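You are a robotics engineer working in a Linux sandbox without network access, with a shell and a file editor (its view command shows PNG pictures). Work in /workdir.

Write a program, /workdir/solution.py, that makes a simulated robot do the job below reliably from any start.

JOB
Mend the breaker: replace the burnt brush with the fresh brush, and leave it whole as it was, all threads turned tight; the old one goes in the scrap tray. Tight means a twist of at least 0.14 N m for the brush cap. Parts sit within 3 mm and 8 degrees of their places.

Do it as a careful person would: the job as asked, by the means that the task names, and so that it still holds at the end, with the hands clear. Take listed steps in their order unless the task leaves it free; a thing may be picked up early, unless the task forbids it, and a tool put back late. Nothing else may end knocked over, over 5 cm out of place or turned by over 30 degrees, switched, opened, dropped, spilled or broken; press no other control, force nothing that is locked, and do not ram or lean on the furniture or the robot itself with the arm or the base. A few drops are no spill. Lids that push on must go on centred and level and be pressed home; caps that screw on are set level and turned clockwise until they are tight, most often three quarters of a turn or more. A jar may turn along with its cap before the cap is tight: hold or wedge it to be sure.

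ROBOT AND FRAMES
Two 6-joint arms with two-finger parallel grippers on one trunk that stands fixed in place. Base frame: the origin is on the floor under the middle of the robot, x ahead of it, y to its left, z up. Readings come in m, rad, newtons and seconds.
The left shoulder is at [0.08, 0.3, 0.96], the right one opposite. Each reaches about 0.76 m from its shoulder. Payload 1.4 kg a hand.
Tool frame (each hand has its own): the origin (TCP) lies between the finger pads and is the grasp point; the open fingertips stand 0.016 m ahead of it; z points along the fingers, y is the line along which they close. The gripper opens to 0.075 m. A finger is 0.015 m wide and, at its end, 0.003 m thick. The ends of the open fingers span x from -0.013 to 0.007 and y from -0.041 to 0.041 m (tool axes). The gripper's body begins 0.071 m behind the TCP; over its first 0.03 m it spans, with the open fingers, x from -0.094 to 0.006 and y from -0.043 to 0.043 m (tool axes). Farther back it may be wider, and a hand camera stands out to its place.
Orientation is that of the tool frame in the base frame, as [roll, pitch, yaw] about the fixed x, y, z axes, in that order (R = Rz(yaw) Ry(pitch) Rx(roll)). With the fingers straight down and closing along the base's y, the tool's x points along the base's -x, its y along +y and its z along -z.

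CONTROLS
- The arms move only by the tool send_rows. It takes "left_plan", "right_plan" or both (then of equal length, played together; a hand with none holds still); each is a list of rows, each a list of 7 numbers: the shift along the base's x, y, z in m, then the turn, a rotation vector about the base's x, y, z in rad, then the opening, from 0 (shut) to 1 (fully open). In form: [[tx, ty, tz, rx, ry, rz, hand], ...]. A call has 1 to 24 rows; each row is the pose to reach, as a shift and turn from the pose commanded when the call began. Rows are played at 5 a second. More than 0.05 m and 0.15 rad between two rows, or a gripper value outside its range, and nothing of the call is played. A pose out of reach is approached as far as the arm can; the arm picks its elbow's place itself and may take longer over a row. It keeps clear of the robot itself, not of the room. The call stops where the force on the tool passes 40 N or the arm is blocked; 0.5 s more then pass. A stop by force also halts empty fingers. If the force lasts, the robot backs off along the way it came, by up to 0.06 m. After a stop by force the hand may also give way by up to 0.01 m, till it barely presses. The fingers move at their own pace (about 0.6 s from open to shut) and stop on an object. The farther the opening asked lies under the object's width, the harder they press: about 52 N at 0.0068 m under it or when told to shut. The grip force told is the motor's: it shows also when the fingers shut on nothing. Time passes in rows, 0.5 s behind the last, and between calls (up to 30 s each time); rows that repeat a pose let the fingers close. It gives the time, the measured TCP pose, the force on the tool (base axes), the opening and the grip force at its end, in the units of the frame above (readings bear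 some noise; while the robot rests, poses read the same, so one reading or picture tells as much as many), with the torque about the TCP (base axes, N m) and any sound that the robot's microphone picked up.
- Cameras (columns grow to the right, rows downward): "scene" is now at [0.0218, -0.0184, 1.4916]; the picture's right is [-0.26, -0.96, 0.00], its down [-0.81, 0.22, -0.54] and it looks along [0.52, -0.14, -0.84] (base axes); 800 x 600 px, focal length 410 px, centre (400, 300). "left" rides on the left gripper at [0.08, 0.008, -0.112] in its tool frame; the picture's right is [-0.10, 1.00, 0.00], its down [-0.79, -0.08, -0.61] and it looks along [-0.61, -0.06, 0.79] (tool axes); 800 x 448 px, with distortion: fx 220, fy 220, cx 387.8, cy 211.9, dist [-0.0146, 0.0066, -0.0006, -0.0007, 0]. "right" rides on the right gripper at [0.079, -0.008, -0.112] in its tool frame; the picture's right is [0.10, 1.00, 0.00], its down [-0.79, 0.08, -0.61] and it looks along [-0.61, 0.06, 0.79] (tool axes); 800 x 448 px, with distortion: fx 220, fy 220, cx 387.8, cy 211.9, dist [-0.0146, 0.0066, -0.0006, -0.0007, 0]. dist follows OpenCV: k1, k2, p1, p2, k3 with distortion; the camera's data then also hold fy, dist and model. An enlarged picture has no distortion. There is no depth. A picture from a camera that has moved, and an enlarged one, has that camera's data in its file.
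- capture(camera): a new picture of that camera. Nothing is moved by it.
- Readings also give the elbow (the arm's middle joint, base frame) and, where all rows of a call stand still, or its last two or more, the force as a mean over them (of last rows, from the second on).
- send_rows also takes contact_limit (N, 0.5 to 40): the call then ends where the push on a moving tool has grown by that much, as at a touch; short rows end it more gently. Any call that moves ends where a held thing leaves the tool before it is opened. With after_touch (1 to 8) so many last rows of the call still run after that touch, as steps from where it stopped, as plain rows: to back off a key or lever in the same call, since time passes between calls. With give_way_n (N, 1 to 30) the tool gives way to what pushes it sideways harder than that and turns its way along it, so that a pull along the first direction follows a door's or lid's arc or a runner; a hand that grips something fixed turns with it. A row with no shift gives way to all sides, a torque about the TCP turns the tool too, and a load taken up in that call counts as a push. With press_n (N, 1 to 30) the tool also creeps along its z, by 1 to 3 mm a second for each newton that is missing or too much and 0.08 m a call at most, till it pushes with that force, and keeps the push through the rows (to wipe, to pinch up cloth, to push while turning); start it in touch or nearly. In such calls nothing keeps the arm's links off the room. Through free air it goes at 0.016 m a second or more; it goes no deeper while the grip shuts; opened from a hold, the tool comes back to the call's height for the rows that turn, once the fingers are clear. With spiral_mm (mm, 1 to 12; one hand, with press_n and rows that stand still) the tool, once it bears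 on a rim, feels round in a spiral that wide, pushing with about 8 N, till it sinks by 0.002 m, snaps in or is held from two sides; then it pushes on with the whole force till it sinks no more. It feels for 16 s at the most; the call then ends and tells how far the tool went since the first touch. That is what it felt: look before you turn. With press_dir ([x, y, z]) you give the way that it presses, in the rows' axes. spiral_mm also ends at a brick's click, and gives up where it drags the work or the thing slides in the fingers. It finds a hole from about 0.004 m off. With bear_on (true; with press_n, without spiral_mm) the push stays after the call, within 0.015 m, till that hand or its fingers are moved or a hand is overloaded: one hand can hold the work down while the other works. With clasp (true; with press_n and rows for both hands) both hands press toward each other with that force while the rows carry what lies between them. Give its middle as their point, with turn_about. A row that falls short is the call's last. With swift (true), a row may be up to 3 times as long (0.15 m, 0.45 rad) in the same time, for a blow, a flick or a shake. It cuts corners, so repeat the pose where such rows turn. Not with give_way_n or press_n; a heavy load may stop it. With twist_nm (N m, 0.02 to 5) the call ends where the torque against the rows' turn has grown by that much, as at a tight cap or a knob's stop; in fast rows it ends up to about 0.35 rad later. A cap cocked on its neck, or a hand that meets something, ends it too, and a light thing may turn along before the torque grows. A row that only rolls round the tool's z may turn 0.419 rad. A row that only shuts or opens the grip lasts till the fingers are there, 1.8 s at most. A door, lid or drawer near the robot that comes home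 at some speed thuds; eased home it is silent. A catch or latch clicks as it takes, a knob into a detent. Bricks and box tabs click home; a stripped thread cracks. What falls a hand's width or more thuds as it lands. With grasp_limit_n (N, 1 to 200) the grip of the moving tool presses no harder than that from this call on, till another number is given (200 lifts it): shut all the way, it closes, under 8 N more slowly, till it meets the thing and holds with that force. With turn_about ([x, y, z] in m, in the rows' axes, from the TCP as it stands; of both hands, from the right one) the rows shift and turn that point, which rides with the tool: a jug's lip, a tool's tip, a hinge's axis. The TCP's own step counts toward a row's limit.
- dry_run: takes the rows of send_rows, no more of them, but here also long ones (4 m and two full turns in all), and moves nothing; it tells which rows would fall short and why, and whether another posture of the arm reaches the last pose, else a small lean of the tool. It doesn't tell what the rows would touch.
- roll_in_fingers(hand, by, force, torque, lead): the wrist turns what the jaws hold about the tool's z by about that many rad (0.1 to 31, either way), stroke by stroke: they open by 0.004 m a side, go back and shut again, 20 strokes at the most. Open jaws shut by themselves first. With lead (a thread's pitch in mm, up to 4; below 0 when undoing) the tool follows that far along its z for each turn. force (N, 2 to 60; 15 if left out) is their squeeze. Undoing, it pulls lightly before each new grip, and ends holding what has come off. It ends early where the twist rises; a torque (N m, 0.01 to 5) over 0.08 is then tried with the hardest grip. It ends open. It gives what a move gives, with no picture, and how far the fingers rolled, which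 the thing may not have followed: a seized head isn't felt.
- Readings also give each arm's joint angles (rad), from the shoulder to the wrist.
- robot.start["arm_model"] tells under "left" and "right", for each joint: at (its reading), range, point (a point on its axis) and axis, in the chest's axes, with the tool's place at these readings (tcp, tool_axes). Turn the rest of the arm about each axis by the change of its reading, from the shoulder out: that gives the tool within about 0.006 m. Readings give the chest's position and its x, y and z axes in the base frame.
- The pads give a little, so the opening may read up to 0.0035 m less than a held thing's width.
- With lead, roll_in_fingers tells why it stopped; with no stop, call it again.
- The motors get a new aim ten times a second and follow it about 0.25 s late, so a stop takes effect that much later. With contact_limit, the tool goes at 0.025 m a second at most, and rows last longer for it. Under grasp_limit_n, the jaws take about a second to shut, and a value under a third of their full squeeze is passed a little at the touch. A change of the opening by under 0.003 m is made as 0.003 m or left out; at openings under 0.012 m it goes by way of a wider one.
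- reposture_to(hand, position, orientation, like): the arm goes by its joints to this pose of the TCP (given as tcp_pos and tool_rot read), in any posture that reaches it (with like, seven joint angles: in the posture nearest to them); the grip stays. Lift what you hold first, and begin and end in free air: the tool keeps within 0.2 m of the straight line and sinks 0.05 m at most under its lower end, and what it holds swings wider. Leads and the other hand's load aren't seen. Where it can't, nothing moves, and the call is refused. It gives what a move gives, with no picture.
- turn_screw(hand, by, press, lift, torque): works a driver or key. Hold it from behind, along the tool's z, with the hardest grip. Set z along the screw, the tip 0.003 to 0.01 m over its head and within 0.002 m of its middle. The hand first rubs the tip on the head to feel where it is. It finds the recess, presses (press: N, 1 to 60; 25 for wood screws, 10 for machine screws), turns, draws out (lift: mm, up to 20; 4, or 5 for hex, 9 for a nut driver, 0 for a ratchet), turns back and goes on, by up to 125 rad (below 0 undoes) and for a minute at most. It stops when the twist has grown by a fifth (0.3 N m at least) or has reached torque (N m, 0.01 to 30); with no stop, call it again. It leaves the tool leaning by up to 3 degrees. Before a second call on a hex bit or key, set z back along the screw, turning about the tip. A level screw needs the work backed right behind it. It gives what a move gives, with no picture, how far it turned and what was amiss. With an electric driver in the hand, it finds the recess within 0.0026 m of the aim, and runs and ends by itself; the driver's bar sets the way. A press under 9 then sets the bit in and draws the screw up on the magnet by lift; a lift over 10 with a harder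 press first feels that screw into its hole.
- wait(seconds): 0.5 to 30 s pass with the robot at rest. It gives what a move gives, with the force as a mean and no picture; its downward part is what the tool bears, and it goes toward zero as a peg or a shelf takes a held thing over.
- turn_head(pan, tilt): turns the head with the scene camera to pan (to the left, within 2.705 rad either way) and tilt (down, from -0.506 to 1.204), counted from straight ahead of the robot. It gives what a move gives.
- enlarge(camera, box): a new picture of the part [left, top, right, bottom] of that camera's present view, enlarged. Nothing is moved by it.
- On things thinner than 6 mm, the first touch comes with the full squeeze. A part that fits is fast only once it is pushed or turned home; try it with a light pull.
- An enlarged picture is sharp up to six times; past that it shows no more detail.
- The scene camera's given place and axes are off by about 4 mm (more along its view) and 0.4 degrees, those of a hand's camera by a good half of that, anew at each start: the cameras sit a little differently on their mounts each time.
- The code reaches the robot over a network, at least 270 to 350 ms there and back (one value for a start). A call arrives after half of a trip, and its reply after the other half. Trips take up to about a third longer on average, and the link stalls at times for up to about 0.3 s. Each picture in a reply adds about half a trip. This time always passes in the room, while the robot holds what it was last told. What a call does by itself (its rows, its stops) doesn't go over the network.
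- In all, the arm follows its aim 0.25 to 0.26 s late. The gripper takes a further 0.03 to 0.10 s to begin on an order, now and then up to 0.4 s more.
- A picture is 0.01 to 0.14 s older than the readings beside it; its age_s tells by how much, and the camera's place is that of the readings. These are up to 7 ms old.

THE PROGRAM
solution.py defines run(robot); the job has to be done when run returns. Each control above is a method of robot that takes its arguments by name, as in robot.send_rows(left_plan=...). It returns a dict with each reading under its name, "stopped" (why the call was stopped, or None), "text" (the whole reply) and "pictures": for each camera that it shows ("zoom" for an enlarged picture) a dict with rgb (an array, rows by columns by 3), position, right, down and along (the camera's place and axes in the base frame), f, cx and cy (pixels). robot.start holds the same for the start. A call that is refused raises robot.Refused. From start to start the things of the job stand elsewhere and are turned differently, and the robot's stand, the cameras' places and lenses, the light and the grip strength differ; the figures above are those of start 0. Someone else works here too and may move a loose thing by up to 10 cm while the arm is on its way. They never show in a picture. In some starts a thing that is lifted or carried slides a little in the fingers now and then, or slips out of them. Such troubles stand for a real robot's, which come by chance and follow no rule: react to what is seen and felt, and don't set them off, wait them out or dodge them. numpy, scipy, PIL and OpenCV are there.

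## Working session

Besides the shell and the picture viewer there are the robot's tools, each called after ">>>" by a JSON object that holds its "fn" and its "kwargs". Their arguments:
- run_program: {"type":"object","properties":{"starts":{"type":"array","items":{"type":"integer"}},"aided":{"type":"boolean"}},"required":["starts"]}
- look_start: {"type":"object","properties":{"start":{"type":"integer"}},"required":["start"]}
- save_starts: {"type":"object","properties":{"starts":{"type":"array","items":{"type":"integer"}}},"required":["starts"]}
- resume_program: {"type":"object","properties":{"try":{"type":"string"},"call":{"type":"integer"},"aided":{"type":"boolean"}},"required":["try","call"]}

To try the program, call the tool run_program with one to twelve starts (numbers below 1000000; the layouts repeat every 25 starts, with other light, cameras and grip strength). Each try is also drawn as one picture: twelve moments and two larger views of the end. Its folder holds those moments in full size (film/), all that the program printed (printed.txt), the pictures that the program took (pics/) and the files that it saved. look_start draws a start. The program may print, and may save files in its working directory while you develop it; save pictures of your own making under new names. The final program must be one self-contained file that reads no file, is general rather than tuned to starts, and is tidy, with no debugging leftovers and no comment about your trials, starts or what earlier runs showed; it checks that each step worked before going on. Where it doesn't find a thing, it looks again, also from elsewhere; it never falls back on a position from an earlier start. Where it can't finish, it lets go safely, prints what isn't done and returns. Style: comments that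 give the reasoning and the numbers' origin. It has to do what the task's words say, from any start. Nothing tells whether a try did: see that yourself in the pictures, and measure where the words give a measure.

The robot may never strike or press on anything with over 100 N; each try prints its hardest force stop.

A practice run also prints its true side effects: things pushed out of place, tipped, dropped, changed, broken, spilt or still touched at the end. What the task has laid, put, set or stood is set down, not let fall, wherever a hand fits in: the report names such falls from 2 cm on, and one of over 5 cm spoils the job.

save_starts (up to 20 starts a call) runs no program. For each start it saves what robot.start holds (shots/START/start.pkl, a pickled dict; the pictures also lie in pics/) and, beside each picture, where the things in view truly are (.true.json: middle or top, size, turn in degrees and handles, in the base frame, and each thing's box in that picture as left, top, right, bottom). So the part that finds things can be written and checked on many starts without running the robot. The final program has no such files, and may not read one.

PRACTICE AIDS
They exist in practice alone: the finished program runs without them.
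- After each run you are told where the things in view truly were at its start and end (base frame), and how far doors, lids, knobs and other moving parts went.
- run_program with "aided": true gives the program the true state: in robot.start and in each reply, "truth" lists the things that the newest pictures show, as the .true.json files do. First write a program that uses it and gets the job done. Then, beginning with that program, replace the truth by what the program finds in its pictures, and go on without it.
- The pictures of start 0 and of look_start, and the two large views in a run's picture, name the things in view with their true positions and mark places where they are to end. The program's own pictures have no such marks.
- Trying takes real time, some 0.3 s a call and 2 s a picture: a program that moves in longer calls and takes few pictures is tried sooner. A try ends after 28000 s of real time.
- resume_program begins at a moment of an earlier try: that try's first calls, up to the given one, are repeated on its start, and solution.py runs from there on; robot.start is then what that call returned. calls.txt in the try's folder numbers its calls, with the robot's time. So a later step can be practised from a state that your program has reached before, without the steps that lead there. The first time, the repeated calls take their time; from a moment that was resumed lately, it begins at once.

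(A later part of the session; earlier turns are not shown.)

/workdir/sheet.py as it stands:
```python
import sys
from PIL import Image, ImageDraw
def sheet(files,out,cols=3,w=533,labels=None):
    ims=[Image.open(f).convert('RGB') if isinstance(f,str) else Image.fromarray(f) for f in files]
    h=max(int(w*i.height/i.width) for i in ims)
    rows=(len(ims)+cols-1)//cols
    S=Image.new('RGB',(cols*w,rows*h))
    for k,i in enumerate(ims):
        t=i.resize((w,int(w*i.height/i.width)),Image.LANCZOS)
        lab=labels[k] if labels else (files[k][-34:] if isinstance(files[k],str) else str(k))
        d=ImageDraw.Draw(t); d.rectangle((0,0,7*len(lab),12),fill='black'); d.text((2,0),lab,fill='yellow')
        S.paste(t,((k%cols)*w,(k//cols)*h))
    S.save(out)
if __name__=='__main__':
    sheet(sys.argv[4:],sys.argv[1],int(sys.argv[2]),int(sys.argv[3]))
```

```bash
cd /workdir && cat src/g_*.py
```

```text
# ---------------------------------------------------------------- planning and single moves

LEANS = np.arange(10, 46, 5) * DEG      # leaning outward buys the reach that these arms lack
HOVER = 0.05                            # lifts each part clear of the one that it sits on
CLUTTER = 0.034                         # free moves pass over the red parts tray, wherever it stands
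CLEAR = 0.014                           # room kept round the hand in free moves
NEAR, FAR = (16, 11, 8, 5), (32, 22, 15, 10, 7, 5)      # search widths in pixels
ON_TABLE = spread(5, 5, 0.4, 0.3, 0.3, 0.3)
ON_MOTOR = spread(0.5, 0.5, 1, 0.3, 0.3, 0.3)
IN_HAND = spread(1.2, 0.5, 1.2, 0.7, 4, 1)      # between the jaws a part can slide and swing


class Missing(Trouble):
    """A thing is not where it was believed to be."""

    def __init__(self, thing, text):
        super().__init__(f'the {thing.name} {text}')
        self.thing = thing


class Hands:
    """Looks, grips, carries and sets down, with one arm at a time."""

    def __init__(self, robot):
        self.bench = Bench(robot)
        self.arms = [Arm(robot, side) for side in ('left', 'right')]
        self.arm = self.arms[0]         # the working arm

    @property
    def load(self):
        return self.arm.held

    # -- looking

    def look(self, loose=None, at=None, times=2.0):
        """Corrects the working arm's pose and the loose things' by a picture; False if none fits."""
        arm, bench, loose = self.arm, self.bench, dict(loose or {})
        if at is None:
            at = apply(arm.T, UP * 0.02)
            toward = bench.motor.point(0.06) - at
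            at = at + toward * min(0.5, 0.05 / norm(toward))
        for _ in range(2):
            view, sights = arm.picture(at, times), []
            # Each attempt allows for more: the arm being off, then the things.
            for widths, shaken, wider in (((), 0, 1), (NEAR, 0, 1), (FAR, 4, 1), (FAR, 1, 3)):
                doubts = {thing: sigma * wider for thing, sigma in loose.items()}
                sights.append(Sight(arm, view, bench.things, bench.motor, doubts, shaken))
                sights[-1].fit.search(np.array(widths) * times / 2).refine()
                if sights[-1].quality() > 0.78:
                    break
            best = sights[int(np.argmax([s.quality() - 0.03 * k for k, s in enumerate(sights)]))]
            if best.quality() > 0.6:
                best.accept()
                return True
        return False

    def see(self, thing):
        """Looks for a standing thing where it is believed to be."""
        bench = self.bench
        doubt = ON_MOTOR if bench.motor.carries(thing) else ON_TABLE
        doubt = doubt + spread(0, 0, 0, 0, 0, 5) * (not thing.is_round)
        return self.look({t: doubt for t in [thing] + [bench.block] * bench.block.carries(thing)})

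    def see_held(self):
        arm = self.arm
        if not (arm.holds() and self.look({arm.held: IN_HAND})):
            raise Missing(arm.held, 'is not in the hand as it was taken')

    def get_bearings(self):
        """An arm's first looks at the motor, from high up: its readings are still degrees off."""
        arm, bench = self.arm, self.bench
        fingers_found = False
        for shift, turn in ((0.0, 0), (0.03, 20), (-0.03, -20), (0.06, 0)):
            heading = self.broadside - arm.sign * (15 + turn) * DEG
            point = bench.motor.point(0.21) + rot(UP * heading) @ [-0.06, shift, 0]
            goals = [pose(point, tool_axes(heading, lean)) for lean in LEANS]
            self.travel(next(filter(arm.reaches, goals), goals[-1]))
            fingers_found = fingers_found or arm.find_fingers()
            view = arm.picture()
            for seed in range(3):
                sight = Sight(arm, view, bench.things, bench.motor, {})
                sight.fit.search(NEAR + (4,), seed=seed).refine()
                if fingers_found and sight.quality() > 0.62:
                    sight.accept()
                    if self.look(at=bench.motor.point(0.1)):
                        arm.knows_itself = True
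                        return
        raise Trouble(f'the {arm.side} camera does not make out the motor')

    # -- planning

    @property
    def broadside(self):
        """The heading square to the motor, away from the robot: it shows the motor best."""
        return wrap(yaw_of(self.bench.motor.T) + np.pi / 2, np.pi)

    def grip_pose(self, thing, T, heading, lean):
        return pose(apply(T, UP * thing.grip), tool_axes(heading, lean)) @ pose(UP * -PADS)

    def gape(self, thing):
        return min(JAWS, thing.width + 0.02)

    def works(self, arm, thing, T, G, ease):
        """Whether the arm reaches the grip G on the thing standing at T, with room for the hand."""
        bench, hand = self.bench, hand_points(self.gape(thing))
        points, is_body = apply(G, hand), hand[:, 2] < -0.05
        # The fingers may come as near as they must to what the thing sits in.
        seats = [t for t in bench.things if t.distance(T[None, :3, 3]) < 0.002]
        room = min(bench.room(points, seats + [thing]), bench.room(points[is_body], [thing]),
                   points[is_body, 2].min() - TABLE)
        return (room > CLEAR * ease and arm.reaches(raised(G, 0.03), ease)
                and arm.reaches(G) and arm.reaches(raised(G, HOVER + 0.01)))

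    def grips(self, arm, thing, T, lean, ease, any_way=False):
        """The grips that work on the thing standing at T, the nearest to broadside first."""
        if thing.is_round or any_way:
            headings = self.broadside + DEG * np.array(sorted(range(-80, 81, 10), key=abs))
        else:
            headings = [wrap(yaw_of(T) + np.pi / 2 - self.broadside, np.pi) + self.broadside]
        poses = (self.grip_pose(thing, T, heading, lean) for heading in headings)
        return (G for G in poses if self.works(arm, thing, T, G, ease))

    def grip(self, thing, T=None, any_way=False):
        """A wish for plan: a grip on the thing where it stands, or at T."""
        T = thing.T if T is None else T
        return lambda arm, lean, ease: next(self.grips(arm, thing, T, lean, ease, any_way), None)

    def parking(self, thing):
        """A wish for plan: a free place on the mat near the motor, and the grip there."""
        bench, hand = self.bench, hand_points(self.gape(thing))
        others = [t for t in bench.things if t is not thing and t.point()[2] < TABLE + 0.01]
        spots = [T for T in bench.free_spots(0.04) if min(t.distance(T[None, :3, 3]) for t in others) > 0.055]

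        def wish(arm, lean, ease):
            for T in spots[:40]:
                for G in self.grips(arm, thing, T, lean, ease, any_way=True):
                    points = apply(G, hand)
                    if bench.bare(points[points[:, 2] < TABLE + 0.045]).min() > 0.008 * ease:
                        return G, T
        return wish

    def plan(self, task, *wishes):
        """Takes the arm and the least lean at which all wishes are met, and returns their answers.

        A part keeps its lean from grip to release. A change of arms counts as ten degrees.
        """
        if self.load:
            pairs = [(self.arm, np.pi - tilt_of(self.arm.hold))]
        else:
            pairs = sorted(((arm, lean) for lean in LEANS for arm in self.arms),
                           key=lambda pair: pair[1] + 10.1 * DEG * (pair[0] is not self.arm))
        for ease in (1.0, 0.6, 0.3):
            for arm, lean in pairs:
                answers = list(takewhile(lambda a: a is not None, (w(arm, lean, ease) for w in wishes)))
                if len(answers) == len(wishes):
                    print('plan', task, arm.side, round(lean / DEG), ease)
                    self.use(arm)
                    return answers
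        raise Trouble(f'no arm has the reach and room to {task}')

    def fetch(self, thing, force, wish):
        """Gets a thing into a hand that can then meet the wish, and returns the wish's answer."""
        task = f'move the {thing.name}'
        if self.load:
            try:
                return self.plan(task, wish)[0]
            except Trouble:
                self.put_aside()
        answer, G = self.plan(task, wish, self.grip(thing))
        self.pick(thing, G, force)
        return answer

    # -- moving

    def rest(self, arm):
        """Draws a hand up and aside, out of the other's way and the head camera's view."""
        self.arm = arm
        goal = pose([0.32, arm.sign * 0.43, 0.99], tool_axes(arm.sign * 10 * DEG, 15 * DEG))
        if stride(gap(arm.T, goal)) > 0.02:
            self.travel(goal)

    def use(self, arm):
        if arm is not self.arm:
            self.rest(self.arm)
            self.arm = arm
        if not arm.knows_itself:
            self.get_bearings()

    def travel(self, goal):
        """Goes to goal by the lowest way that keeps the hand and its load clear: up, across, down."""
        arm = self.arm
        points = hand_points(arm.width)
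        if arm.held:
            points = np.r_[points, apply(arm.hold, arm.held.corners)]

        def room(T):
            P = apply(T, points)
            return min(self.bench.room(P, [arm.held]), P[:, 2].min() - TABLE - CLUTTER)

        def column(T, q):
            for lift in np.arange(0, 0.17, 0.02):
                q, miss = arm.joints_for(raised(T, lift), q)
                if lift and (miss > 1e-4 or arm.ease(q) < 0.2):
                    return
                yield lift, q

        ways = sorted(product(column(arm.T, arm.q), column(goal, arm.chain.home)),
                      key=lambda way: way[0][0] + way[1][0])
        best, enough = (-np.inf,), min(CLEAR, room(goal) - 0.002)
        for (lift, start), (_, end) in ways:
            least = min(map(room, arm.arc(start, end)))
            if least > best[0]:
                best = least, lift, end
            if least > enough:
                break
        least, lift, end = best
        if least < 0.004:
            raise Trouble(f'no free way for the {arm.side} arm')
        if lift:
            arm.move(raised(arm.T, lift))
        arm.swing(end)
        if norm(gap(arm.T, goal)[:3]) > 0.008:
            arm.move(goal)

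    # -- gripping and letting go

    def close_in(self, thing, G):
        """Brings the open jaws round a thing, looking on the way down."""
        arm = self.arm
        grip = inv(thing.T) @ G
        arm.opening = self.gape(thing)
        self.travel(raised(G, HOVER))
        for height, within in ((thing.height - thing.grip + 0.014, 3 * MM), (0.0, 1.5 * MM)):
            if not self.see(thing):
                raise Missing(thing, 'is not where it was')
            arm.settle(raised(thing.T @ grip, height), within)

    def pinch(self, thing, force):
        self.arm.jaws(0.0, force)
        if abs(self.arm.width - thing.width) > 3.5 * MM:
            raise Missing(thing, f'is not between the jaws, which stand at {self.arm.width / MM:.0f} mm')

    def take_hold(self, thing):
        """From now on the thing rides with the hand; the jaws have pulled it to their middle."""
        arm = self.arm
        hold = inv(arm.T) @ thing.T
        arm.held, arm.hold = thing, pose([0, -apply(hold, UP * thing.grip)[1], 0]) @ hold

    def pick(self, thing, G, force):
        """Grips a thing and draws it straight up out of its place."""
        arm = self.arm
        self.close_in(thing, G)
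        self.pinch(thing, force)
        self.take_hold(thing)
        start = arm.T
        arm.follow(line(start, raised(start, 0.036), 0.004), free=False)
        thing.sink(0)
        if arm.T[2, 3] < start[2, 3] + 0.02:
            raise Trouble(f'the {thing.name} does not come away')

    def let_go(self, thing):
        self.arm.held = None
        self.arm.jaws(self.gape(thing))

    def over(self, G, T):
        """The tool pose nearest to G that stands the held thing at T."""
        arm = self.arm
        yaw = yaw_of(G @ arm.hold)
        if not arm.held.is_round:
            yaw += wrap(yaw_of(T) - yaw, np.pi)
        return upright(T[:3, 3], yaw) @ inv(arm.hold)

    def lower(self, G, T, height):
        """Lowers the held thing to that height over T or to a touch; returns the height reached.

        Friction alone can read as a touch, so it goes on for as long as that gains anything.
        """
        arm, last = self.arm, np.inf
        while last - arm.held.point()[2] > 1.5 * MM:
            last = arm.held.point()[2]
            if not arm.follow(line(arm.T, raised(self.over(G, T), height), 0.004), free=False, contact_limit=6):
                break
        return arm.held.point()[2] - T[2, 3]

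    def centre(self, G, T, height, within):
        """Brings the held thing's foot over T; each step lands a millimetre or so off, by chance."""
        arm = self.arm
        for _ in range(8):
            arm.move(raised(self.over(G, T), height))
            if norm((arm.held.point() - T[:3, 3])[:2]) < within:
                break

    def fit_on(self, G, T, clear, rim, within):
        """Lowers the held thing into or onto its seat T, till it rests that near to it and centred.

        Above the height clear it may move freely; at the height rim the tight fit begins.
        """
        arm, thing = self.arm, self.arm.held
        self.travel(raised(self.over(G, T), HOVER))
        self.see_held()
        self.centre(G, T, clear + 0.005, 1.5 * MM)
        for _ in range(8):
            if thing.point()[2] > T[2, 3] + rim + 0.009:
                self.lower(G, T, rim + 0.005)
            self.see_held()
            self.centre(G, T, rim + 0.004, 1.0 * MM)
            height = self.lower(G, T, -0.002)
            print('   lowered', 1000 * (thing.point() - T[:3, 3]), arm.force)
            if height < within and norm((thing.point() - T[:3, 3])[:2]) < 2 * MM:
                return
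            arm.follow(line(arm.T, raised(self.over(G, T), rim + 0.006), 0.005), free=False)
        raise Trouble(f'the {thing.name} does not go into its place')

    def set_down(self, G, T):
        """Stands the held thing at T, feeling its way down."""
        arm, thing = self.arm, self.arm.held
        self.see_held()
        arm.move(raised(self.over(G, T), HOVER - 0.005))
        if self.lower(G, T, -0.005) > 0.005:
            arm.follow(line(arm.T, raised(self.over(G, T), HOVER), 0.01), free=False)
            raise Trouble(f'the {thing.name} meets something on the way down')
        self.let_go(thing)
        thing.T = upright([*thing.point()[:2], T[2, 3]], yaw_of(thing.T))
        arm.move(raised(arm.T, HOVER))

    def park(self, G, T):
        T = upright(T[:3, 3], yaw_of(G @ self.arm.hold))
        self.travel(raised(self.over(G, T), HOVER))
        self.set_down(G, T)

    def put_aside(self):
        self.park(*self.plan(f'set the {self.load.name} down', self.parking(self.load))[0])

    def back_off(self):
        """After a mishap: takes the strain off, opens an empty hand and lifts it clear."""
        arm = self.arm
        arm.follow([arm.T], free=False)
        if arm.held and not arm.holds():
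            arm.held = None
        if not arm.held:
            arm.jaws(min(JAWS, max(arm.opening, arm.width + 0.016)))
        lifts = takewhile(lambda T: arm.reaches(T, 0.1), line(arm.T, raised(arm.T, HOVER), 0.008))
        arm.follow(list(lifts))
```

```bash
cd /workdir && cat src/h_*.py src/z_*.py harness.py body.py mk.sh scan.py
```

```text
# ---------------------------------------------------------------- the job

CAP_RISE, PITCH = 0.005, 0.0017     # the cap rises that far over its three turns of thread
FIRM = 200                          # asks for the gripper's full squeeze


class Job(Hands):
    """Each step goes by where the parts are, so that it can be taken up again after a mishap."""

    def on_motor(self, thing):
        return thing is not self.load and self.bench.motor.carries(thing)

    # -- turning the cap

    def sweep(self, arm, lean, ease):
        """A wish for plan: the lean and the headings, up to 120 degrees, for turning the cap."""
        cap, T = self.bench.cap, self.bench.seat(CAP_SEAT)
        best, run = [], []
        for heading in self.broadside + DEG * np.arange(-80, 81, 10):
            works = self.works(arm, cap, T, self.grip_pose(cap, T, heading, lean), ease)
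            run = run + [heading] if works else []
            best = max(best, run, key=len)
        best = best[max(len(best) - 13, 0) // 2:][:13]
        return (lean, best[0], best[-1]) if len(best) > 9 * ease else None

    @property
    def rise(self):
        return np.clip(self.bench.cap.point()[2] - TABLE - CAP_SEAT, 0, CAP_RISE)

    def turn(self, lean, start, end, lift=0.0, step=6 * DEG):
        """Tool poses that turn the cap about its own axis."""
        cap, T = self.bench.cap, self.bench.seat(CAP_SEAT + self.rise + lift)
        headings = np.linspace(start, end, int(np.ceil(abs(end - start) / step - 1e-6)) + 1)
        return [self.grip_pose(cap, T, heading, lean) for heading in headings]

    def follow_thread(self, angle):
        self.bench.cap.T = self.bench.seat(CAP_SEAT + self.rise + PITCH * angle / (2 * np.pi))

    def regrip(self, lean, start, end, force, looking):
        """Lets the cap go at one heading and takes it again at another."""
        arm, cap = self.arm, self.bench.cap
        self.let_go(cap)
        if looking:
            self.see(cap)
        arm.follow(self.turn(lean, start, end, step=7 * DEG))
        if looking:
            self.see(cap)
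        G = self.turn(lean, end, end)[0]
        if norm(gap(arm.T, G)[:3]) > 2.5 * MM:
            arm.settle(G, 2.5 * MM)
        self.pinch(cap, force)

    def is_tight(self, lean, now, middle):
        """Turns on by 30 degrees, twice, till the fingers slip on the cap.

        A running cap reads under 0.1 N m, the wrist's friction of 0.05 included; so a reading of
        0.24 is well over the 0.14 asked for. A light squeeze slips before the thread can strip.
        """
        arm, force, proofs = self.arm, 20, 0
        while proofs < 2 and force < 40:
            self.regrip(lean, now, middle + 15 * DEG, force, looking=True)
            now = middle - 15 * DEG
            poses = self.turn(lean, middle + 15 * DEG, now, -0.003, 2 * DEG)
            arm.follow(poses[1:] + poses[-1:] * 3, free=False)
            print('twist', force, round(arm.torque[2], 2))
            if arm.torque[2] < 0.14:
                break
            proofs, force = (proofs + 1, force) if arm.torque[2] > 0.24 else (proofs, force + 4)
        return proofs == 2

    # -- the steps

    def take_cover_off(self):
        cover = self.bench.cover
        if self.load or self.on_motor(cover):
            self.park(*self.fetch(cover, 40, self.parking(cover)))

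    def unscrew_cap(self):
        cap = self.bench.cap
        if self.on_motor(cap):
            (lean, first, last), _ = self.plan('unscrew the cap', self.sweep, self.parking(cap))
            arm, start = self.arm, (first + last) / 2
            self.close_in(cap, self.turn(lean, start, start)[0])
            self.pinch(cap, 40)
            for stroke in range(int(30 / (last - first))):
                hold = inv(arm.T) @ cap.T
                self.follow_thread(last - start)
                poses = self.turn(lean, start, last)
                arm.follow(poses[1:], free=False)
                # A light pull, about 7 N, tells whether the thread still holds.
                arm.follow(line(poses[-1], raised(poses[-1], 0.014), 0.004), free=False)
                if (arm.T @ hold)[2, 3] > TABLE + CAP_SEAT + CAP_RISE + 0.005:
                    arm.held, arm.hold = cap, hold
                    arm.move(raised(poses[-1], 0.035), 0.008)
                    break
                arm.follow(poses[-1:], free=False)
                self.regrip(lean, last, first, 40, looking=stroke % 4 == 0)
                start = first
            else:
                raise Trouble('the cap does not come off')
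        if self.load:
            self.put_aside()

    def scrap_burnt_brush(self):
        burnt, tray = self.bench.burnt, self.bench.tray
        G = self.fetch(burnt, FIRM, self.grip(burnt, raised(tray.T, TRAY_FLOOR), any_way=True))
        yaw = yaw_of(G @ self.arm.hold)
        self.travel(raised(self.over(G, upright(tray.point(TRAY_FLOOR), yaw)), HOVER))
        if not self.see(tray):
            raise Trouble('the scrap tray is not where it was')
        self.set_down(G, upright(tray.point(TRAY_FLOOR), yaw))

    def fit_fresh_brush(self):
        fresh, T, depth = self.bench.fresh, self.bench.seat(BRUSH_SEAT), MOUTH - BRUSH_SEAT
        self.fit_on(self.fetch(fresh, FIRM, self.grip(fresh, T)), T, depth, depth, 0.005)
        self.let_go(fresh)
        fresh.T = T
        fresh.sink(depth)
        self.arm.move(raised(self.arm.T, 0.03))
        if not self.see(fresh) or fresh.point()[2] > T[2, 3] + 0.002:
            raise Trouble('the fresh brush is not seen down in its slot')

    def screw_cap_on(self):
        cap, T = self.bench.cap, self.bench.seat(CAP_SEAT)
        if self.on_motor(cap):
            (lean, last, first), = self.plan('screw the cap on', self.sweep)
            self.close_in(cap, self.turn(lean, (first + last) / 2, first)[0])
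        else:
            lean, last, first = self.fetch(cap, 40, self.sweep)
            self.fit_on(self.grip_pose(cap, T, (first + last) / 2, lean), T, 0.026, MOUTH - CAP_SEAT, CAP_RISE + 0.003)
            self.let_go(cap)
            cap.T = raised(T, CAP_RISE)
        arm = self.arm
        now = middle = (first + last) / 2
        for stroke in range(int(30 / (first - last))):
            self.regrip(lean, now, first, 20, looking=stroke % 4 == 0)
            # Aiming 3 mm low keeps a push of about 2 N on the thread.
            stopped = arm.follow(self.turn(lean, first, last, -0.003)[1:], free=False, twist_nm=0.2)
            now = first + gap(self.grip_pose(cap, T, first, lean), arm.T)[5]
            self.follow_thread(now - first)
            show(arm, f'stroke {stroke}')
            if stopped or arm.torque[2] > 0.2:
                if self.is_tight(lean, now, middle):
                    break
                now = middle - 15 * DEG
        else:
            raise Trouble('the cap does not come tight')
        arm.follow([arm.T], free=False)
        self.let_go(cap)
        arm.move(raised(arm.T, 0.035))
        if not self.see(cap):
            raise Trouble('the cap is not seen on the holder')
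        if self.rise > 0.0015:
            self.unscrew_cap()
            raise Trouble('the cap came tight before it was down')

    def press_cover_on(self):
        cover, T = self.bench.cover, self.bench.seat(COVER_SEAT)

        def as_it_was(arm, lean, ease):
            """The same grip at both places, so that the cover gets its old turn back."""
            grips = (T @ inv(cover.T) @ G for G in self.grips(arm, cover, cover.T, lean, ease))
            return next((G for G in grips if self.works(arm, cover, T, G, ease)), None)

        G = self.fetch(cover, 40, self.grip(cover, T))
        arm = self.arm
        arm.snapped = False
        self.fit_on(G, T, 0.036, CAP_SEAT - COVER_SEAT, 0.007)
        # The soft arm pushes with about 0.4 N for each millimetre that its aim lies below it.
        home, depth = self.over(G, T), 0.0
        while not arm.snapped and depth < 0.075:
            depth += 0.008
            arm.follow(line(raised(home, 0.008 - depth), raised(home, -depth), 0.002), free=False)
            print('press', depth, 1000 * (cover.point() - T[:3, 3]), arm.force)
        arm.follow(line(raised(home, -depth), home, 0.01), free=False)
        if not arm.snapped:
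            raise Trouble('the cover does not snap home')
        self.let_go(cover)
        cover.T = T
        arm.move(raised(arm.T, HOVER))
        if not self.see(cover):
            raise Trouble('the cover is not seen on its seat')

    # -- the whole

    def look_round(self):
        """Someone else works here too, so each step begins with a fresh look at all loose things."""
        bench = self.bench
        for arm in sorted(self.arms, key=lambda arm: arm is self.arm):
            self.rest(arm)
        if not bench.block.is_placed():
            bench.survey([bench.block])
            bench.fresh.T = raised(bench.block.T, BLOCK_SEAT)
        loose = [t for t in (bench.tray, bench.cover, bench.cap) if t is not self.load and not self.on_motor(t)]
        bench.survey(loose)
        for thing in bench.things:
            if not thing.is_placed():
                raise Trouble(f'the {thing.name} is not in view')

    def attempt(self, step):
        for _ in range(4):
            try:
                self.look_round()
                return step()
            except Trouble as trouble:
                last = trouble
                print('TROUBLE', trouble)
                self.back_off()
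        raise last

    def steps(self):
        return [self.take_cover_off, self.unscrew_cap, self.scrap_burnt_brush,
                self.fit_fresh_brush, self.screw_cap_on, self.press_cover_on]
def run(robot):
    pass


# ======== dev harness
import pickle, sys, json, traceback, time
np.set_printoptions(precision=1, suppress=True, linewidth=200)
say = print
def print(*a, **k):
    if SPY and hasattr(SPY.r, 'capture'):
        with open('log.txt', 'a') as f: say(*a, file=f)
    else: say(*a)
class Spy:
    def __init__(s, robot, n0=0):
        s.r = robot; s.start = robot.start; s.Refused = robot.Refused; s.n = n0; s.truth = {}; s.clock = 0; s.note(robot.start); s.verbose = False
    def note(s, r):
        for t in r.get('truth', []) or []:
            o = s.truth.get(t['name'])
            if o and 'centre' in t and t['name'] in ('brush leaflet', 'red tray', 'scrap tray') and norm(np.subtract(o['centre'], t['centre'])) > 0.003: print(f'   [{s.n}] MOVED', t['name'], o['n'], o['centre'], t['centre'])
            s.truth[t['name']] = dict(t, n=s.n)
        s.clock = r.get('clock', s.clock)
    def __getattr__(s, name):
        if name.startswith('__'): raise AttributeError(name)
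        f = getattr(s.r, name)
        def call(**kw):
            r = f(**kw); s.n += 1; s.note(r)
            extra = [l for l in r['text'].split('\n') if l.startswith(('stopped', 'heard')) or 'reach' in l or 'spiral' in l or 'press' in l]
            if extra: print(f'   [{s.n}] NOTE', extra)
            return r
        return call
SPY = None
def draw(fit, k=0):
    v = fit.views[k]; img = v.rgb.astype(np.uint8).copy()
    if hasattr(fit, 'lines') and fit.count:
        o = fit.lines[k]; uv = o.pixels(fit.model(fit.x)[k]); a = sum(len(l.a) for l in fit.lines[:k])
        for p, g in zip(uv, fit.good[a:]): cv2.circle(img, tuple(((p - .5) * 16).astype(int)), 16, (0, 255, 0) if g else (255, 0, 255), -1, cv2.LINE_AA, 4)
    return img
def keep(fit, tag): cv2.imwrite(f'fit_{SPY.n:04d}_{tag}.jpg', draw(fit)[..., ::-1], [cv2.IMWRITE_JPEG_QUALITY, 88])
TN = {'cover': 'brush cover', 'cap': 'brush cap', 'burnt brush': 'burnt brush', 'fresh brush': 'fresh brush', 'scrap tray': 'scrap tray'}
OFF = np.zeros(3)
def versus(t):
    tr = SPY.truth.get(TN.get(t.name))
    if not tr or tr['n'] != SPY.n: return ''
    return f' vs truth {1000 * (t.point(t.height / 2) - OFF - tr["centre"])} tilt {tilt_of(t.T) / DEG:.1f}/{tr["tilt"]} yaw {yaw_of(t.T) / DEG:.0f}/{tr["yaw"]}'
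_accept = Sight.accept
def tallies(s): return ' '.join(f'{t.name}:{s.tally(t)[0]}/{s.tally(t)[1]:.2f}' for t in [s.motor] + list(s.loose))
LAST = []
def accept(s):
    keep(s.fit, 'ok'); T0 = s.arm.T; P0 = {t: t.T for t in s.loose}; k = LAST.index(s); _accept(s); d = gap(T0, s.arm.T)
    print(f'   [{SPY.n}] look {s.arm.side} q={s.quality():.2f} try {k}/{len(LAST)} d={1000 * d[:3]}{d[3:] / DEG}', tallies(s), *[f'| {t.name} moved {1000 * gap(P0[t], t.T)[:3]}{gap(P0[t], t.T)[3:] / DEG}' + versus(t) for t in s.loose]); LAST.clear()
Sight.accept = accept
_look = Hands.look
def look(s, *a, **k):
    LAST.clear(); ok = _look(s, *a, **k)
    if not ok: print(f'   [{SPY.n}] LOOK FAILED', [tallies(x) for x in LAST]); keep(max(LAST, key=Sight.quality).fit, 'bad')
    return ok
Hands.look = look
def show(arm, tag=''):
    T = arm.T; h = np.arctan2(-T[0, 1], T[1, 1]); l = np.arctan2(T[:3, 2] @ [np.cos(h), np.sin(h), 0], -T[2, 2])
    print(f'[{SPY.n}] {tag} t={SPY.clock:.0f} {arm.side} p={1000 * T[:3, 3]} head {h / DEG:.1f} lean {l / DEG:.1f} F={arm.force} T={np.round(arm.torque * 100)} w={1000 * arm.width:.1f} lag={arm.lag / DEG}')
def swap(job, robot):
    for o in [job, job.bench] + job.arms: o.robot = robot
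def checkpoint(job, name):
    swap(job, None); b = job.bench; v, t = b.view, b.top
    pickle.dump((SPY.n, OFF, flat(job)), open(f'ck_{name}.pkl', 'wb')); swap(job, SPY); print(f'=== checkpoint {name} at call {SPY.n} t={SPY.clock:.0f}')
import io
class _P(pickle.Pickler):
    def persistent_id(s, o): return o.__name__ if isinstance(o, type) and globals().get(o.__name__) is o and o.__module__ == Thing.__module__ else None
class _U(pickle.Unpickler):
    def persistent_load(s, n): return globals()[n]
def flat(o): f = io.BytesIO(); _P(f, 2).dump(o); return f.getvalue()
def restore(robot, path):
    global SPY, OFF
    n, OFF, blob = pickle.load(open('/workdir/runs/' + path, 'rb')); job = _U(io.BytesIO(blob)).load(); SPY = Spy(robot, n); swap(job, SPY)
    b = job.bench; new = Bench(None)
    for t, u in zip(b.things, new.things):
        depth = min(V[:, 2].min() for V, _ in t.shape); T = t.T; t.__dict__.update(u.__dict__); t.T = T; t.sink(depth)
    return job
def begin(robot):
    global SPY
    SPY = Spy(robot); return SPY
def offset(b):
    global OFF
    if 'brush cover' in SPY.truth: OFF = b.cover.point(0.02) - SPY.truth['brush cover']['centre']
    print('survey offset', 1000 * OFF, 'yaw', yaw_of(b.motor.T) / DEG, 'fault', 1000 * b.fault[:3], b.fault[3:] / DEG)
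LOOKS = set()
_init = Sight.__init__
def init(s, arm, view, things, fixed, loose, *more):
    LAST.append(s)
    if SPY and hasattr(SPY.r, 'capture') and SPY.n not in LOOKS:
        LOOKS.add(SPY.n); r, l = arm.robot, arm.lens; arm.robot = arm.lens = None
        open(f'look_{SPY.n:04d}.pkl', 'wb').write(flat((arm, things, fixed, loose, OFF, {k: t for k, t in SPY.truth.items() if t['n'] == SPY.n}))); arm.robot, arm.lens = r, l
    _init(s, arm, view, things, fixed, loose, *more)
Sight.__init__ = init
def freshen(things):
    new = {t.name: t for t in Bench(None).things}
    for t in things:
        depth = min(V[:, 2].min() for V, _ in t.shape); T = t.T; t.__dict__.update(new[t.name].__dict__); t.T = T; t.sink(depth)
_survey=Bench.survey
def survey(b,w):
    first=not b.motor.is_placed(); r=_survey(b,w)
    if first: offset(b)
    if r: print('NOT FOUND',[t.name for t in r])
    return r
Bench.survey=survey
def run(robot):
    job=Job(begin(robot)); b=job.bench
    try:
        for step in job.steps():
            job.attempt(step); checkpoint(job,step.__name__)
        job.rest(job.arm)
        b.overview()
        say('ALL DONE',SPY.n,SPY.clock)
    except Exception as e:
        print(traceback.format_exc()); say('FAILED',step.__name__,SPY.n,repr(e))
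        for a in job.arms: show(a,'end')
        job.arm.picture()
        SPY.capture(camera='scene')
    say(*[l for l in open('log.txt') if any(k in l for k in ('TROUBLE','MOVED','NOT FOUND','thud'))][:8])
cat src/*.py harness.py body.py > solution.py
import sys,re,glob,numpy as np
for d in sorted(glob.glob('runs/'+sys.argv[1]+'*')):
    try: L=open(d+'/log.txt').read().split('\n')
    except: L=open(d+'/printed.txt').read().split('\n')
    for l in L:
        if any(k in l for k in ('MOVED','FAILED','thud','crack','held thing','TROUBLE','unsound XX')) or ('stopped' in l and 'as much as was asked' not in l and 'torque grew' not in l): print(d[5:],l[:170])
        m=re.search(r' (\w+) moved \[(.*?)\]\[(.*?)\]',l)
        if m:
            a=np.array(m[2].split(),float); r=np.array(m[3].split(),float)
            if np.linalg.norm(a)>float(sys.argv[2]) or np.linalg.norm(r[:2])>4: print(d[5:],l.split()[0],l[l.index('q=') if 'q=' in l else 0:][:14],l[m.start():][:130])
```

```bash
cd /workdir && sh mk.sh && python -c "import solution" && ls runs | tail -5
```

```text
028_start18
028_start19
028_start26
028_start5
028_start7
```

>>> {"fn": "run_program", "kwargs": {"starts": [19,0,8,12], "aided": true}}

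```text
start 19: the program ran to its end; ended at 644 s after 337 calls; force stops 0; side effects: none; picture: runs/029_start19/film.png
truly, at the start (base frame, m): fresh brush middle [0.485, -0.18, 0.765], turned -81.0 degrees; brush cover middle [0.443, -0.045, 0.866], turned -81.0 degrees; scrap top [0.337, -0.216, 0.744], turned -48.0 degrees; red tray middle [0.326, 0.276, 0.758], turned -81.0 degrees; scrap tray middle [0.337, -0.216, 0.754], turned -48.0 degrees; brush leaflet middle [0.691, 0.071, 0.873], turned -69.0 degrees
truly, at the end (base frame, m): brush cover middle [0.443, -0.045, 0.866], turned -81.0 degrees; burnt brush middle [0.337, -0.217, 0.766], turned -81.0 degrees; scrap top [0.337, -0.216, 0.744], turned -48.0 degrees; red tray middle [0.326, 0.276, 0.758], turned -81.0 degrees; scrap tray middle [0.337, -0.216, 0.754], turned -48.0 degrees
ALL DONE 337 642.9

start 0: the program ran to its end; ended at 709 s after 382 calls; force stops 0; side effects: none; picture: runs/029_start0/film.png
truly, at the start (base frame, m): fresh brush middle [0.435, -0.08, 0.765], turned -81.0 degrees; brush cover middle [0.393, 0.055, 0.866], turned -81.0 degrees; scrap top [0.288, -0.063, 0.744], turned -75.0 degrees; red tray middle [0.276, 0.376, 0.758], turned -81.0 degrees; scrap tray middle [0.288, -0.063, 0.754], turned -75.0 degrees; brush leaflet middle [0.622, 0.11, 0.873], turned -85.0 degrees
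truly, at the end (base frame, m): fresh brush middle [0.393, 0.055, 0.854], turned -81.0 degrees; brush cover middle [0.393, 0.055, 0.866], turned -77.0 degrees; burnt brush middle [0.287, -0.062, 0.766], turned -41.0 degrees; scrap top [0.288, -0.063, 0.744], turned -75.0 degrees; red tray middle [0.276, 0.376, 0.758], turned -81.0 degrees; scrap tray middle [0.288, -0.063, 0.754], turned -75.0 degrees
ALL DONE 382 708.8

start 8: the program ran to its end; ended at 671 s after 357 calls; force stops 0; side effects: none; picture: runs/029_start8/film.png
truly, at the start (base frame, m): fresh brush middle [0.535, -0.03, 0.765], turned -81.0 degrees; brush cover middle [0.493, 0.105, 0.866], turned -81.0 degrees; scrap top [0.427, -0.035, 0.744], turned -26.0 degrees; red tray middle [0.376, 0.426, 0.758], turned -81.0 degrees; scrap tray middle [0.427, -0.035, 0.754], turned -26.0 degrees; brush leaflet middle [0.725, 0.201, 0.873], turned -78.0 degrees
truly, at the end (base frame, m): fresh brush middle [0.493, 0.105, 0.854], turned -81.0 degrees; brush cover middle [0.493, 0.105, 0.866], turned -1.0 degrees; burnt brush middle [0.428, -0.036, 0.766], turned -81.0 degrees; scrap top [0.427, -0.035, 0.744], turned -26.0 degrees; red tray middle [0.376, 0.426, 0.758], turned -81.0 degrees
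ALL DONE 357 670.0

start 12: the program ran to its end; ended at 709 s after 384 calls; force stops 0; side effects: none; picture: runs/029_start12/film.png
truly, at the start (base frame, m): fresh brush middle [0.485, -0.18, 0.765], turned -81.0 degrees; brush cover middle [0.443, -0.045, 0.866], turned -81.0 degrees; scrap top [0.335, -0.226, 0.744], turned 153.0 degrees; red tray middle [0.326, 0.276, 0.758], turned -81.0 degrees; scrap tray middle [0.335, -0.226, 0.754], turned 153.0 degrees; brush leaflet middle [0.678, 0.014, 0.873], turned -69.0 degrees
truly, at the end (base frame, m): brush cover middle [0.443, -0.045, 0.866], turned -81.0 degrees; burnt brush middle [0.335, -0.226, 0.766], turned -81.0 degrees; scrap top [0.335, -0.226, 0.744], turned 153.0 degrees; red tray middle [0.326, 0.276, 0.758], turned -81.0 degrees; scrap tray middle [0.335, -0.226, 0.754], turned 153.0 degrees
ALL DONE 384 708.2
```

View /workdir/runs/029_start19/film.png

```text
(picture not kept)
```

```bash
cd /workdir && python scan.py 029 6; cat runs/029_start19/log.txt | cut -c1-200 | grep -v "look " | head -120
```

```text
029_start12 [191] q=0.97 try 0/1  brush moved [-3.4 -0.6  0.3][-0.8  4.7 -0. ] vs truth [-0.8 -0.4 -1.3] tilt 4.9/0 yaw 99/-81.0
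029_start12 [213] q=0.92 try 0/1  brush moved [4.6 0.7 0.6][ 1.  -6.1  0. ] vs truth [ 1.1 -0.1 -1.2] tilt 6.4/7 yaw 99/-81.0
   find block 0.96 [ 469.4 -183.   740. ] [-4530.6  -183. ]
survey offset [-13.7  -3.1  -0. ] yaw -81.24675912375831 fault [-2.9 -0.9  6.2] [-0.1  0.4 -0.1]
   find scrap tray 0.96 [ 323.3 -218.7  740. ] [-4676.7  -218.7]
plan move the cover right 10 1.0
   [30] NOTE ['heard: pop']
=== checkpoint take_cover_off at call 38 t=59
   find scrap tray 0.96 [ 323.4 -218.8  740. ] [ 0.1 -0. ]
   find cover 1.0 [299.1 -98.5 740. ] [ 0.6 -2.6]
plan unscrew the cap right 15 1.0
plan set the cap down right 15 1.0
   [138] NOTE ["stopped in row 13 (right hand): the force on the tool changed by as much as was asked; the commanded pose now lies on the row's line, as far along as the tool got"]
   [139] NOTE ["stopped in row 2 (right hand): the force on the tool changed by as much as was asked; the commanded pose now lies on the row's line, as far along as the tool got"]
=== checkpoint unscrew_cap at call 141 t=272
   find scrap tray 0.96 [ 323.5 -218.8  740. ] [ 0.1 -0. ]
   find cover 1.0 [299.2 -98.6 740. ] [ 0.  -0.1]
   find cap 0.96 [271.  -21.3 740. ] [ 0.8 -1.4]
plan move the burnt brush right 15 1.0
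=== checkpoint scrap_burnt_brush at call 167 t=316
   find scrap tray 0.95 [ 323.6 -218.8  740. ] [0.9 0.4]
   find cover 1.0 [299.2 -98.6 740. ] [-0.  -0.1]
   find cap 0.96 [271.  -21.4 740. ] [-0.  -0.1]
plan move the fresh brush right 15 1.0
   lowered [1.2 0.6 3.3] [0.4 0.4 0.5]
=== checkpoint fit_fresh_brush at call 195 t=356
   find scrap tray 0.95 [ 323.5 -218.7  740. ] [-0.   0.1]
   find cover 1.0 [299.1 -98.7 740. ] [-0. -0.]
   find cap 0.98 [270.9 -21.4 740. ] [-0. -0.]
plan move the cap right 15 1.0
   lowered [ 0.7 -0.1  4.6] [ 1.  -0.3  5.3]
[230] stroke 0 t=415 right p=[428.8 -47.4 878. ] head -20.8 lean 15.6 F=[-3.3 -2.6 -0.2] T=[  6. -20.   6.] w=33.1 lag=[ 0.   0.9 -0.8  0.9 -0.1  1. ]
[235] stroke 1 t=429 right p=[428.6 -47.6 877.8] head -20.9 lean 15.4 F=[-2.3 -2.3  0.9] T=[ 1. -8. 10.] w=33.1 lag=[ 0.   0.9 -0.7  0.7  0.2  0.9]
[240] stroke 2 t=442 right p=[428.7 -47.5 877.3] head -20.7 lean 15.6 F=[-1.8 -1.   2.9] T=[-21.   3.   9.] w=33.1 lag=[-0.   1.1 -0.9  1.   0.1  1.1]
[245] stroke 3 t=457 right p=[429.3 -47.7 877.2] head -20.9 lean 15.7 F=[-2.8 -2.   0.5] T=[-9. -5.  3.] w=33.1 lag=[-0.   1.  -0.8  0.9 -0.1  0.9]
[253] stroke 4 t=472 right p=[428.1 -47.4 876.5] head -20.8 lean 15.4 F=[-3.3 -3.9  0.1] T=[ 20. -14.   8.] w=33.1 lag=[ 0.   1.  -0.7  0.7  0.1  1. ]
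[258] stroke 5 t=486 right p=[429.2 -47.7 875.7] head -20.7 lean 15.7 F=[-2.1 -0.4  0.1] T=[-34.   6.   5.] w=33.1 lag=[ 0.   1.1 -0.9  1.1  0.   1.1]
[263] stroke 6 t=500 right p=[428.9 -48.  875.4] head -20.9 lean 15.6 F=[-1.8 -1.5  0.5] T=[-27.  11.   3.] w=33.1 lag=[ 0.1  1.  -0.8  0.9  0.1  0.9]
[268] stroke 7 t=514 right p=[429.  -47.8 874.7] head -20.9 lean 15.8 F=[-0.5 -0.1  2.3] T=[-24.  12.  11.] w=33.1 lag=[-0.   1.3 -1.3  1.4 -0.   0.9]
[275] stroke 8 t=529 right p=[427.9 -47.1 874.4] head -21.1 lean 15.4 F=[-2.7 -1.2  0.3] T=[-15.  -3.   3.] w=33.1 lag=[-0.   1.1 -1.   0.8  0.1  0.7]
   [281] NOTE ['stopped in row 16 (right hand): the torque grew by the amount asked; the commanded pose is now the measured one']
[281] stroke 9 t=544 right p=[427.9 -48.1 874.2] head 4.4 lean 15.0 F=[ 0.5  0.5 -0.2] T=[  5.  -4. -21.] w=33.1 lag=[ 0.  0.  0. -0.  0. -0.]
twist 20 0.42
twist 20 0.36
=== checkpoint screw_cap_on at call 300 t=575
   find scrap tray 0.95 [ 323.6 -218.7  740. ] [0. 0.]
   find cover 1.0 [299.1 -98.7 740. ] [ 0. -0.]
plan move the cover right 15 1.0
   lowered [0.3 0.  1.8] [0.8 0.3 3.2]
press 0.008 [0.4 0.1 1.5] [0.4 1.  6.7]
press 0.016 [0.3 0.1 0.8] [0.1 0.7 9.9]
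press 0.024 [0.3 0.1 0.4] [-0.3  0.9 12.8]
press 0.032 [ 0.4  0.2 -0. ] [-0.9 -1.3 15.1]
   [330] NOTE ['heard: snap']
press 0.04 [ 0.2  0.3 -1.3] [-2.1 -1.3 18.2]
=== checkpoint press_cover_on at call 334 t=635
```

```bash
cd /workdir && grep -n "" runs/029_start12/log.txt | cut -c1-260 | sed -n '/checkpoint unscrew_cap/,/checkpoint fit_fresh/p'; ls runs/029_start12 | grep fit_ | tr '\n' ' '
```

```text
29:=== checkpoint unscrew_cap at call 142 t=269
30:   find scrap tray 0.96 [ 326.4 -229.4  740. ] [-0.   0.1]
31:   find cover 1.0 [302.6 -95.3 740. ] [ 0. -0.]
32:   find cap 1.0 [273.9 -20.8 740. ] [ 3.1 -0.8]
33:plan move the burnt brush right 10 1.0
34:   [153] look right q=0.83 try 0/1 d=[-0.2 -0.4  0.4][ 0.  0. -0.] motor:295/0.98 burnt brush:36/0.83 | burnt brush moved [0.1 0.1 0.3][-0.   0.  -1.3] vs truth [0.1 0.1 0.1] tilt 0.0/0 yaw -82/-81.0
35:   [156] look right q=0.91 try 0/1 d=[ 0.5 -0.4 -0.3][-0. -0. -0.] motor:336/0.93 burnt brush:43/0.91 | burnt brush moved [-0.1  0.  -0.1][-0.   0.   1.3] vs truth [0.  0.1 0. ] tilt 0.0/0 yaw -81/-81.0
36:   [164] look right q=0.97 try 0/1 d=[-0.5  0.5 -1.2][0.1 0.1 0. ] motor:175/0.94 scrap tray:95/0.97 | scrap tray moved [-0.7 -0.7  0.2][ 0.1 -0.  -0.6] vs truth [ 0.7 -0.9  0.2] tilt 0.1/0 yaw 153/153.0
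37:   [165] look right q=0.91 try 0/1 d=[-0.   0.   0.1][-0.   0.1  0. ] motor:176/0.94 burnt brush:70/0.91 | burnt brush moved [ 0.2  0.3 -0.1][ 0.2 -0.1 -0.1] vs truth [ 1.5 -1.6  0.2] tilt 0.5/1 yaw -81/-81.0
38:   [167] NOTE ["stopped in row 13 (right hand): the force on the tool changed by as much as was asked; the commanded pose now lies on the row's line, as far along as the tool got"]
39:   [168] NOTE ["stopped in row 2 (right hand): the force on the tool changed by as much as was asked; the commanded pose now lies on the row's line, as far along as the tool got"]
40:=== checkpoint scrap_burnt_brush at call 170 t=317
41:   find scrap tray 0.95 [ 326.4 -229.4  740. ] [0.7 0.7]
42:   find cover 1.0 [302.6 -95.3 740. ] [ 0.  -0.1]
43:   find cap 1.0 [273.9 -20.9 740. ] [ 0.  -0.1]
44:plan move the fresh brush right 10 1.0
45:   [179] look right q=0.98 try 0/1 d=[ 0.4 -0.3  0.8][-0.  -0.1  0. ] motor:215/0.96 fresh brush:50/0.98 block:77/1.00 | fresh brush moved [ 0.6 -0.2  0. ][-0.   0.  -0.1] vs truth [ 0.3 -0.1 -0.1] tilt 0.0/0 yaw 99/-81.0 | block moved [ 0.7 -0.1 -0. ][-0. 
46:   [181] look right q=1.00 try 0/1 d=[0.7 0.2 0.5][-0.  -0.1 -0. ] motor:183/0.93 fresh brush:59/1.00 block:84/1.00 | fresh brush moved [ 0.3  0.1 -0. ][-0.   0.   1.4] vs truth [ 0.6  0.1 -0.2] tilt 0.1/0 yaw 101/-81.0 | block moved [ 0.3  0.1 -0.1][-0.   
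47:   [189] look right q=0.99 try 0/1 d=[-0.1 -0.4 -0.2][ 0. -0. -0.] motor:334/0.99 fresh brush:71/0.99 | fresh brush moved [-0.  -0.4 -0.5][-0.1  0.3 -0. ] vs truth [ 0.8  0.4 -0.4] tilt 0.7/0 yaw 99/-81.0
48:   [191] look right q=0.97 try 0/1 d=[ 0.  -0.1  0.3][ 0. -0. -0.] motor:329/0.97 fresh brush:74/1.00 | fresh brush moved [-3.4 -0.6  0.3][-0.8  4.7 -0. ] vs truth [-0.8 -0.4 -1.3] tilt 4.9/0 yaw 99/-81.0
49:   [193] NOTE ["stopped in row 6 (right hand): the force on the tool changed by as much as was asked; the commanded pose now lies on the row's line, as far along as the tool got"]
50:   [194] NOTE ["stopped in row 2 (right hand): the force on the tool changed by as much as was asked; the commanded pose now lies on the row's line, as far along as the tool got"]
51:   lowered [-1.7 -1.9 28.1] [-2.7 -2.3 -1.3]
52:   [196] look right q=0.90 try 0/1 d=[0.  0.1 0.2][0.  0.1 0. ] motor:305/0.94 fresh brush:73/0.90 | fresh brush moved [-1.2 -0.1  0.2][-0.3  2.  -0. ] vs truth [-1.4  0.1 -1.1] tilt 2.3/5 yaw 99/-81.0
53:   [202] NOTE ["stopped in row 9 (right hand): the force on the tool changed by as much as was asked; the commanded pose now lies on the row's line, as far along as the tool got"]
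54:   [203] NOTE ["stopped in row 3 (right hand): the force on the tool changed by as much as was asked; the commanded pose now lies on the row's line, as far along as the tool got"]
55:   lowered [-2.8 -0.9 15.6] [1.6 0.5 1.1]
56:   [205] look right q=0.89 try 0/1 d=[-0.1  0.4 -0.1][0.  0.1 0. ] motor:306/0.92 fresh brush:74/0.89 | fresh brush moved [-0.1  0.4 -0.1][ 0.1  0.1 -0. ] vs truth [-1.   0.1 -0.7] tilt 0.5/7 yaw 99/-81.0
57:   [210] NOTE ["stopped in row 3 (right hand): the force on the tool changed by as much as was asked; the commanded pose now lies on the row's line, as far along as the tool got"]
58:   [211] NOTE ["stopped in row 2 (right hand): the force on the tool changed by as much as was asked; the commanded pose now lies on the row's line, as far along as the tool got"]
59:   lowered [-2.5 -2.1 28.6] [-2.5 -1.9 -0.2]
60:   [213] look right q=0.92 try 0/1 d=[-0.1 -0.1  0.6][-0.  0.  0.] motor:317/0.92 fresh brush:72/0.97 | fresh brush moved [4.6 0.7 0.6][ 1.  -6.1  0. ] vs truth [ 1.1 -0.1 -1.2] tilt 6.4/7 yaw 99/-81.0
61:   lowered [ 0.6  0.4 -0.6] [ 0.9 -0.2  3.3]
62:   [220] look right q=0.95 try 0/1 d=[-0.   0.1 -0.1][-0. -0. -0.] motor:333/0.97 fresh brush:40/0.95 | fresh brush moved [ 0.1 -0.1  0.2][ 0.   0.  -0.5] vs truth [ 0.1 -0.1  0. ] tilt 0.1/0 yaw -81/-81.0
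63:=== checkpoint fit_fresh_brush at call 220 t=388
ck_fit_fresh_brush.pkl fit_0016_ok.jpg fit_0017_ok.jpg fit_0019_ok.jpg fit_0021_ok.jpg fit_0029_ok.jpg fit_0043_ok.jpg fit_0046_ok.jpg fit_0055_ok.jpg fit_0057_ok.jpg fit_0093_ok.jpg fit_0095_ok.jpg fit_0125_ok.jpg fit_0128_ok.jpg fit_0137_ok.jpg fit_0153_ok.jpg fit_0156_ok.jpg fit_0164_ok.jpg fit_0165_ok.jpg fit_0179_ok.jpg fit_0181_ok.jpg fit_0189_ok.jpg fit_0191_ok.jpg fit_0196_ok.jpg fit_0205_ok.jpg fit_0213_ok.jpg fit_0220_ok.jpg fit_0231_ok.jpg fit_0233_ok.jpg fit_0241_ok.jpg fit_0244_ok.jpg fit_0251_ok.jpg fit_0253_ok.jpg fit_0278_ok.jpg fit_0280_ok.jpg fit_0303_ok.jpg fit_0306_ok.jpg fit_0311_ok.jpg fit_0313_ok.jpg fit_0320_ok.jpg fit_0322_ok.jpg fit_0328_ok.jpg fit_0330_ok.jpg fit_0339_ok.jpg fit_0350_ok.jpg fit_0352_ok.jpg fit_0360_ok.jpg fit_0366_ok.jpg fit_0381_ok.jpg 
```

```bash
cd /workdir && python sheet.py tmp.png 3 520 runs/029_start12/fit_0189_ok.jpg runs/029_start12/fit_0191_ok.jpg runs/029_start12/fit_0196_ok.jpg runs/029_start12/fit_0205_ok.jpg runs/029_start12/fit_0213_ok.jpg runs/029_start12/fit_0220_ok.jpg
```

```text
(no output)
```

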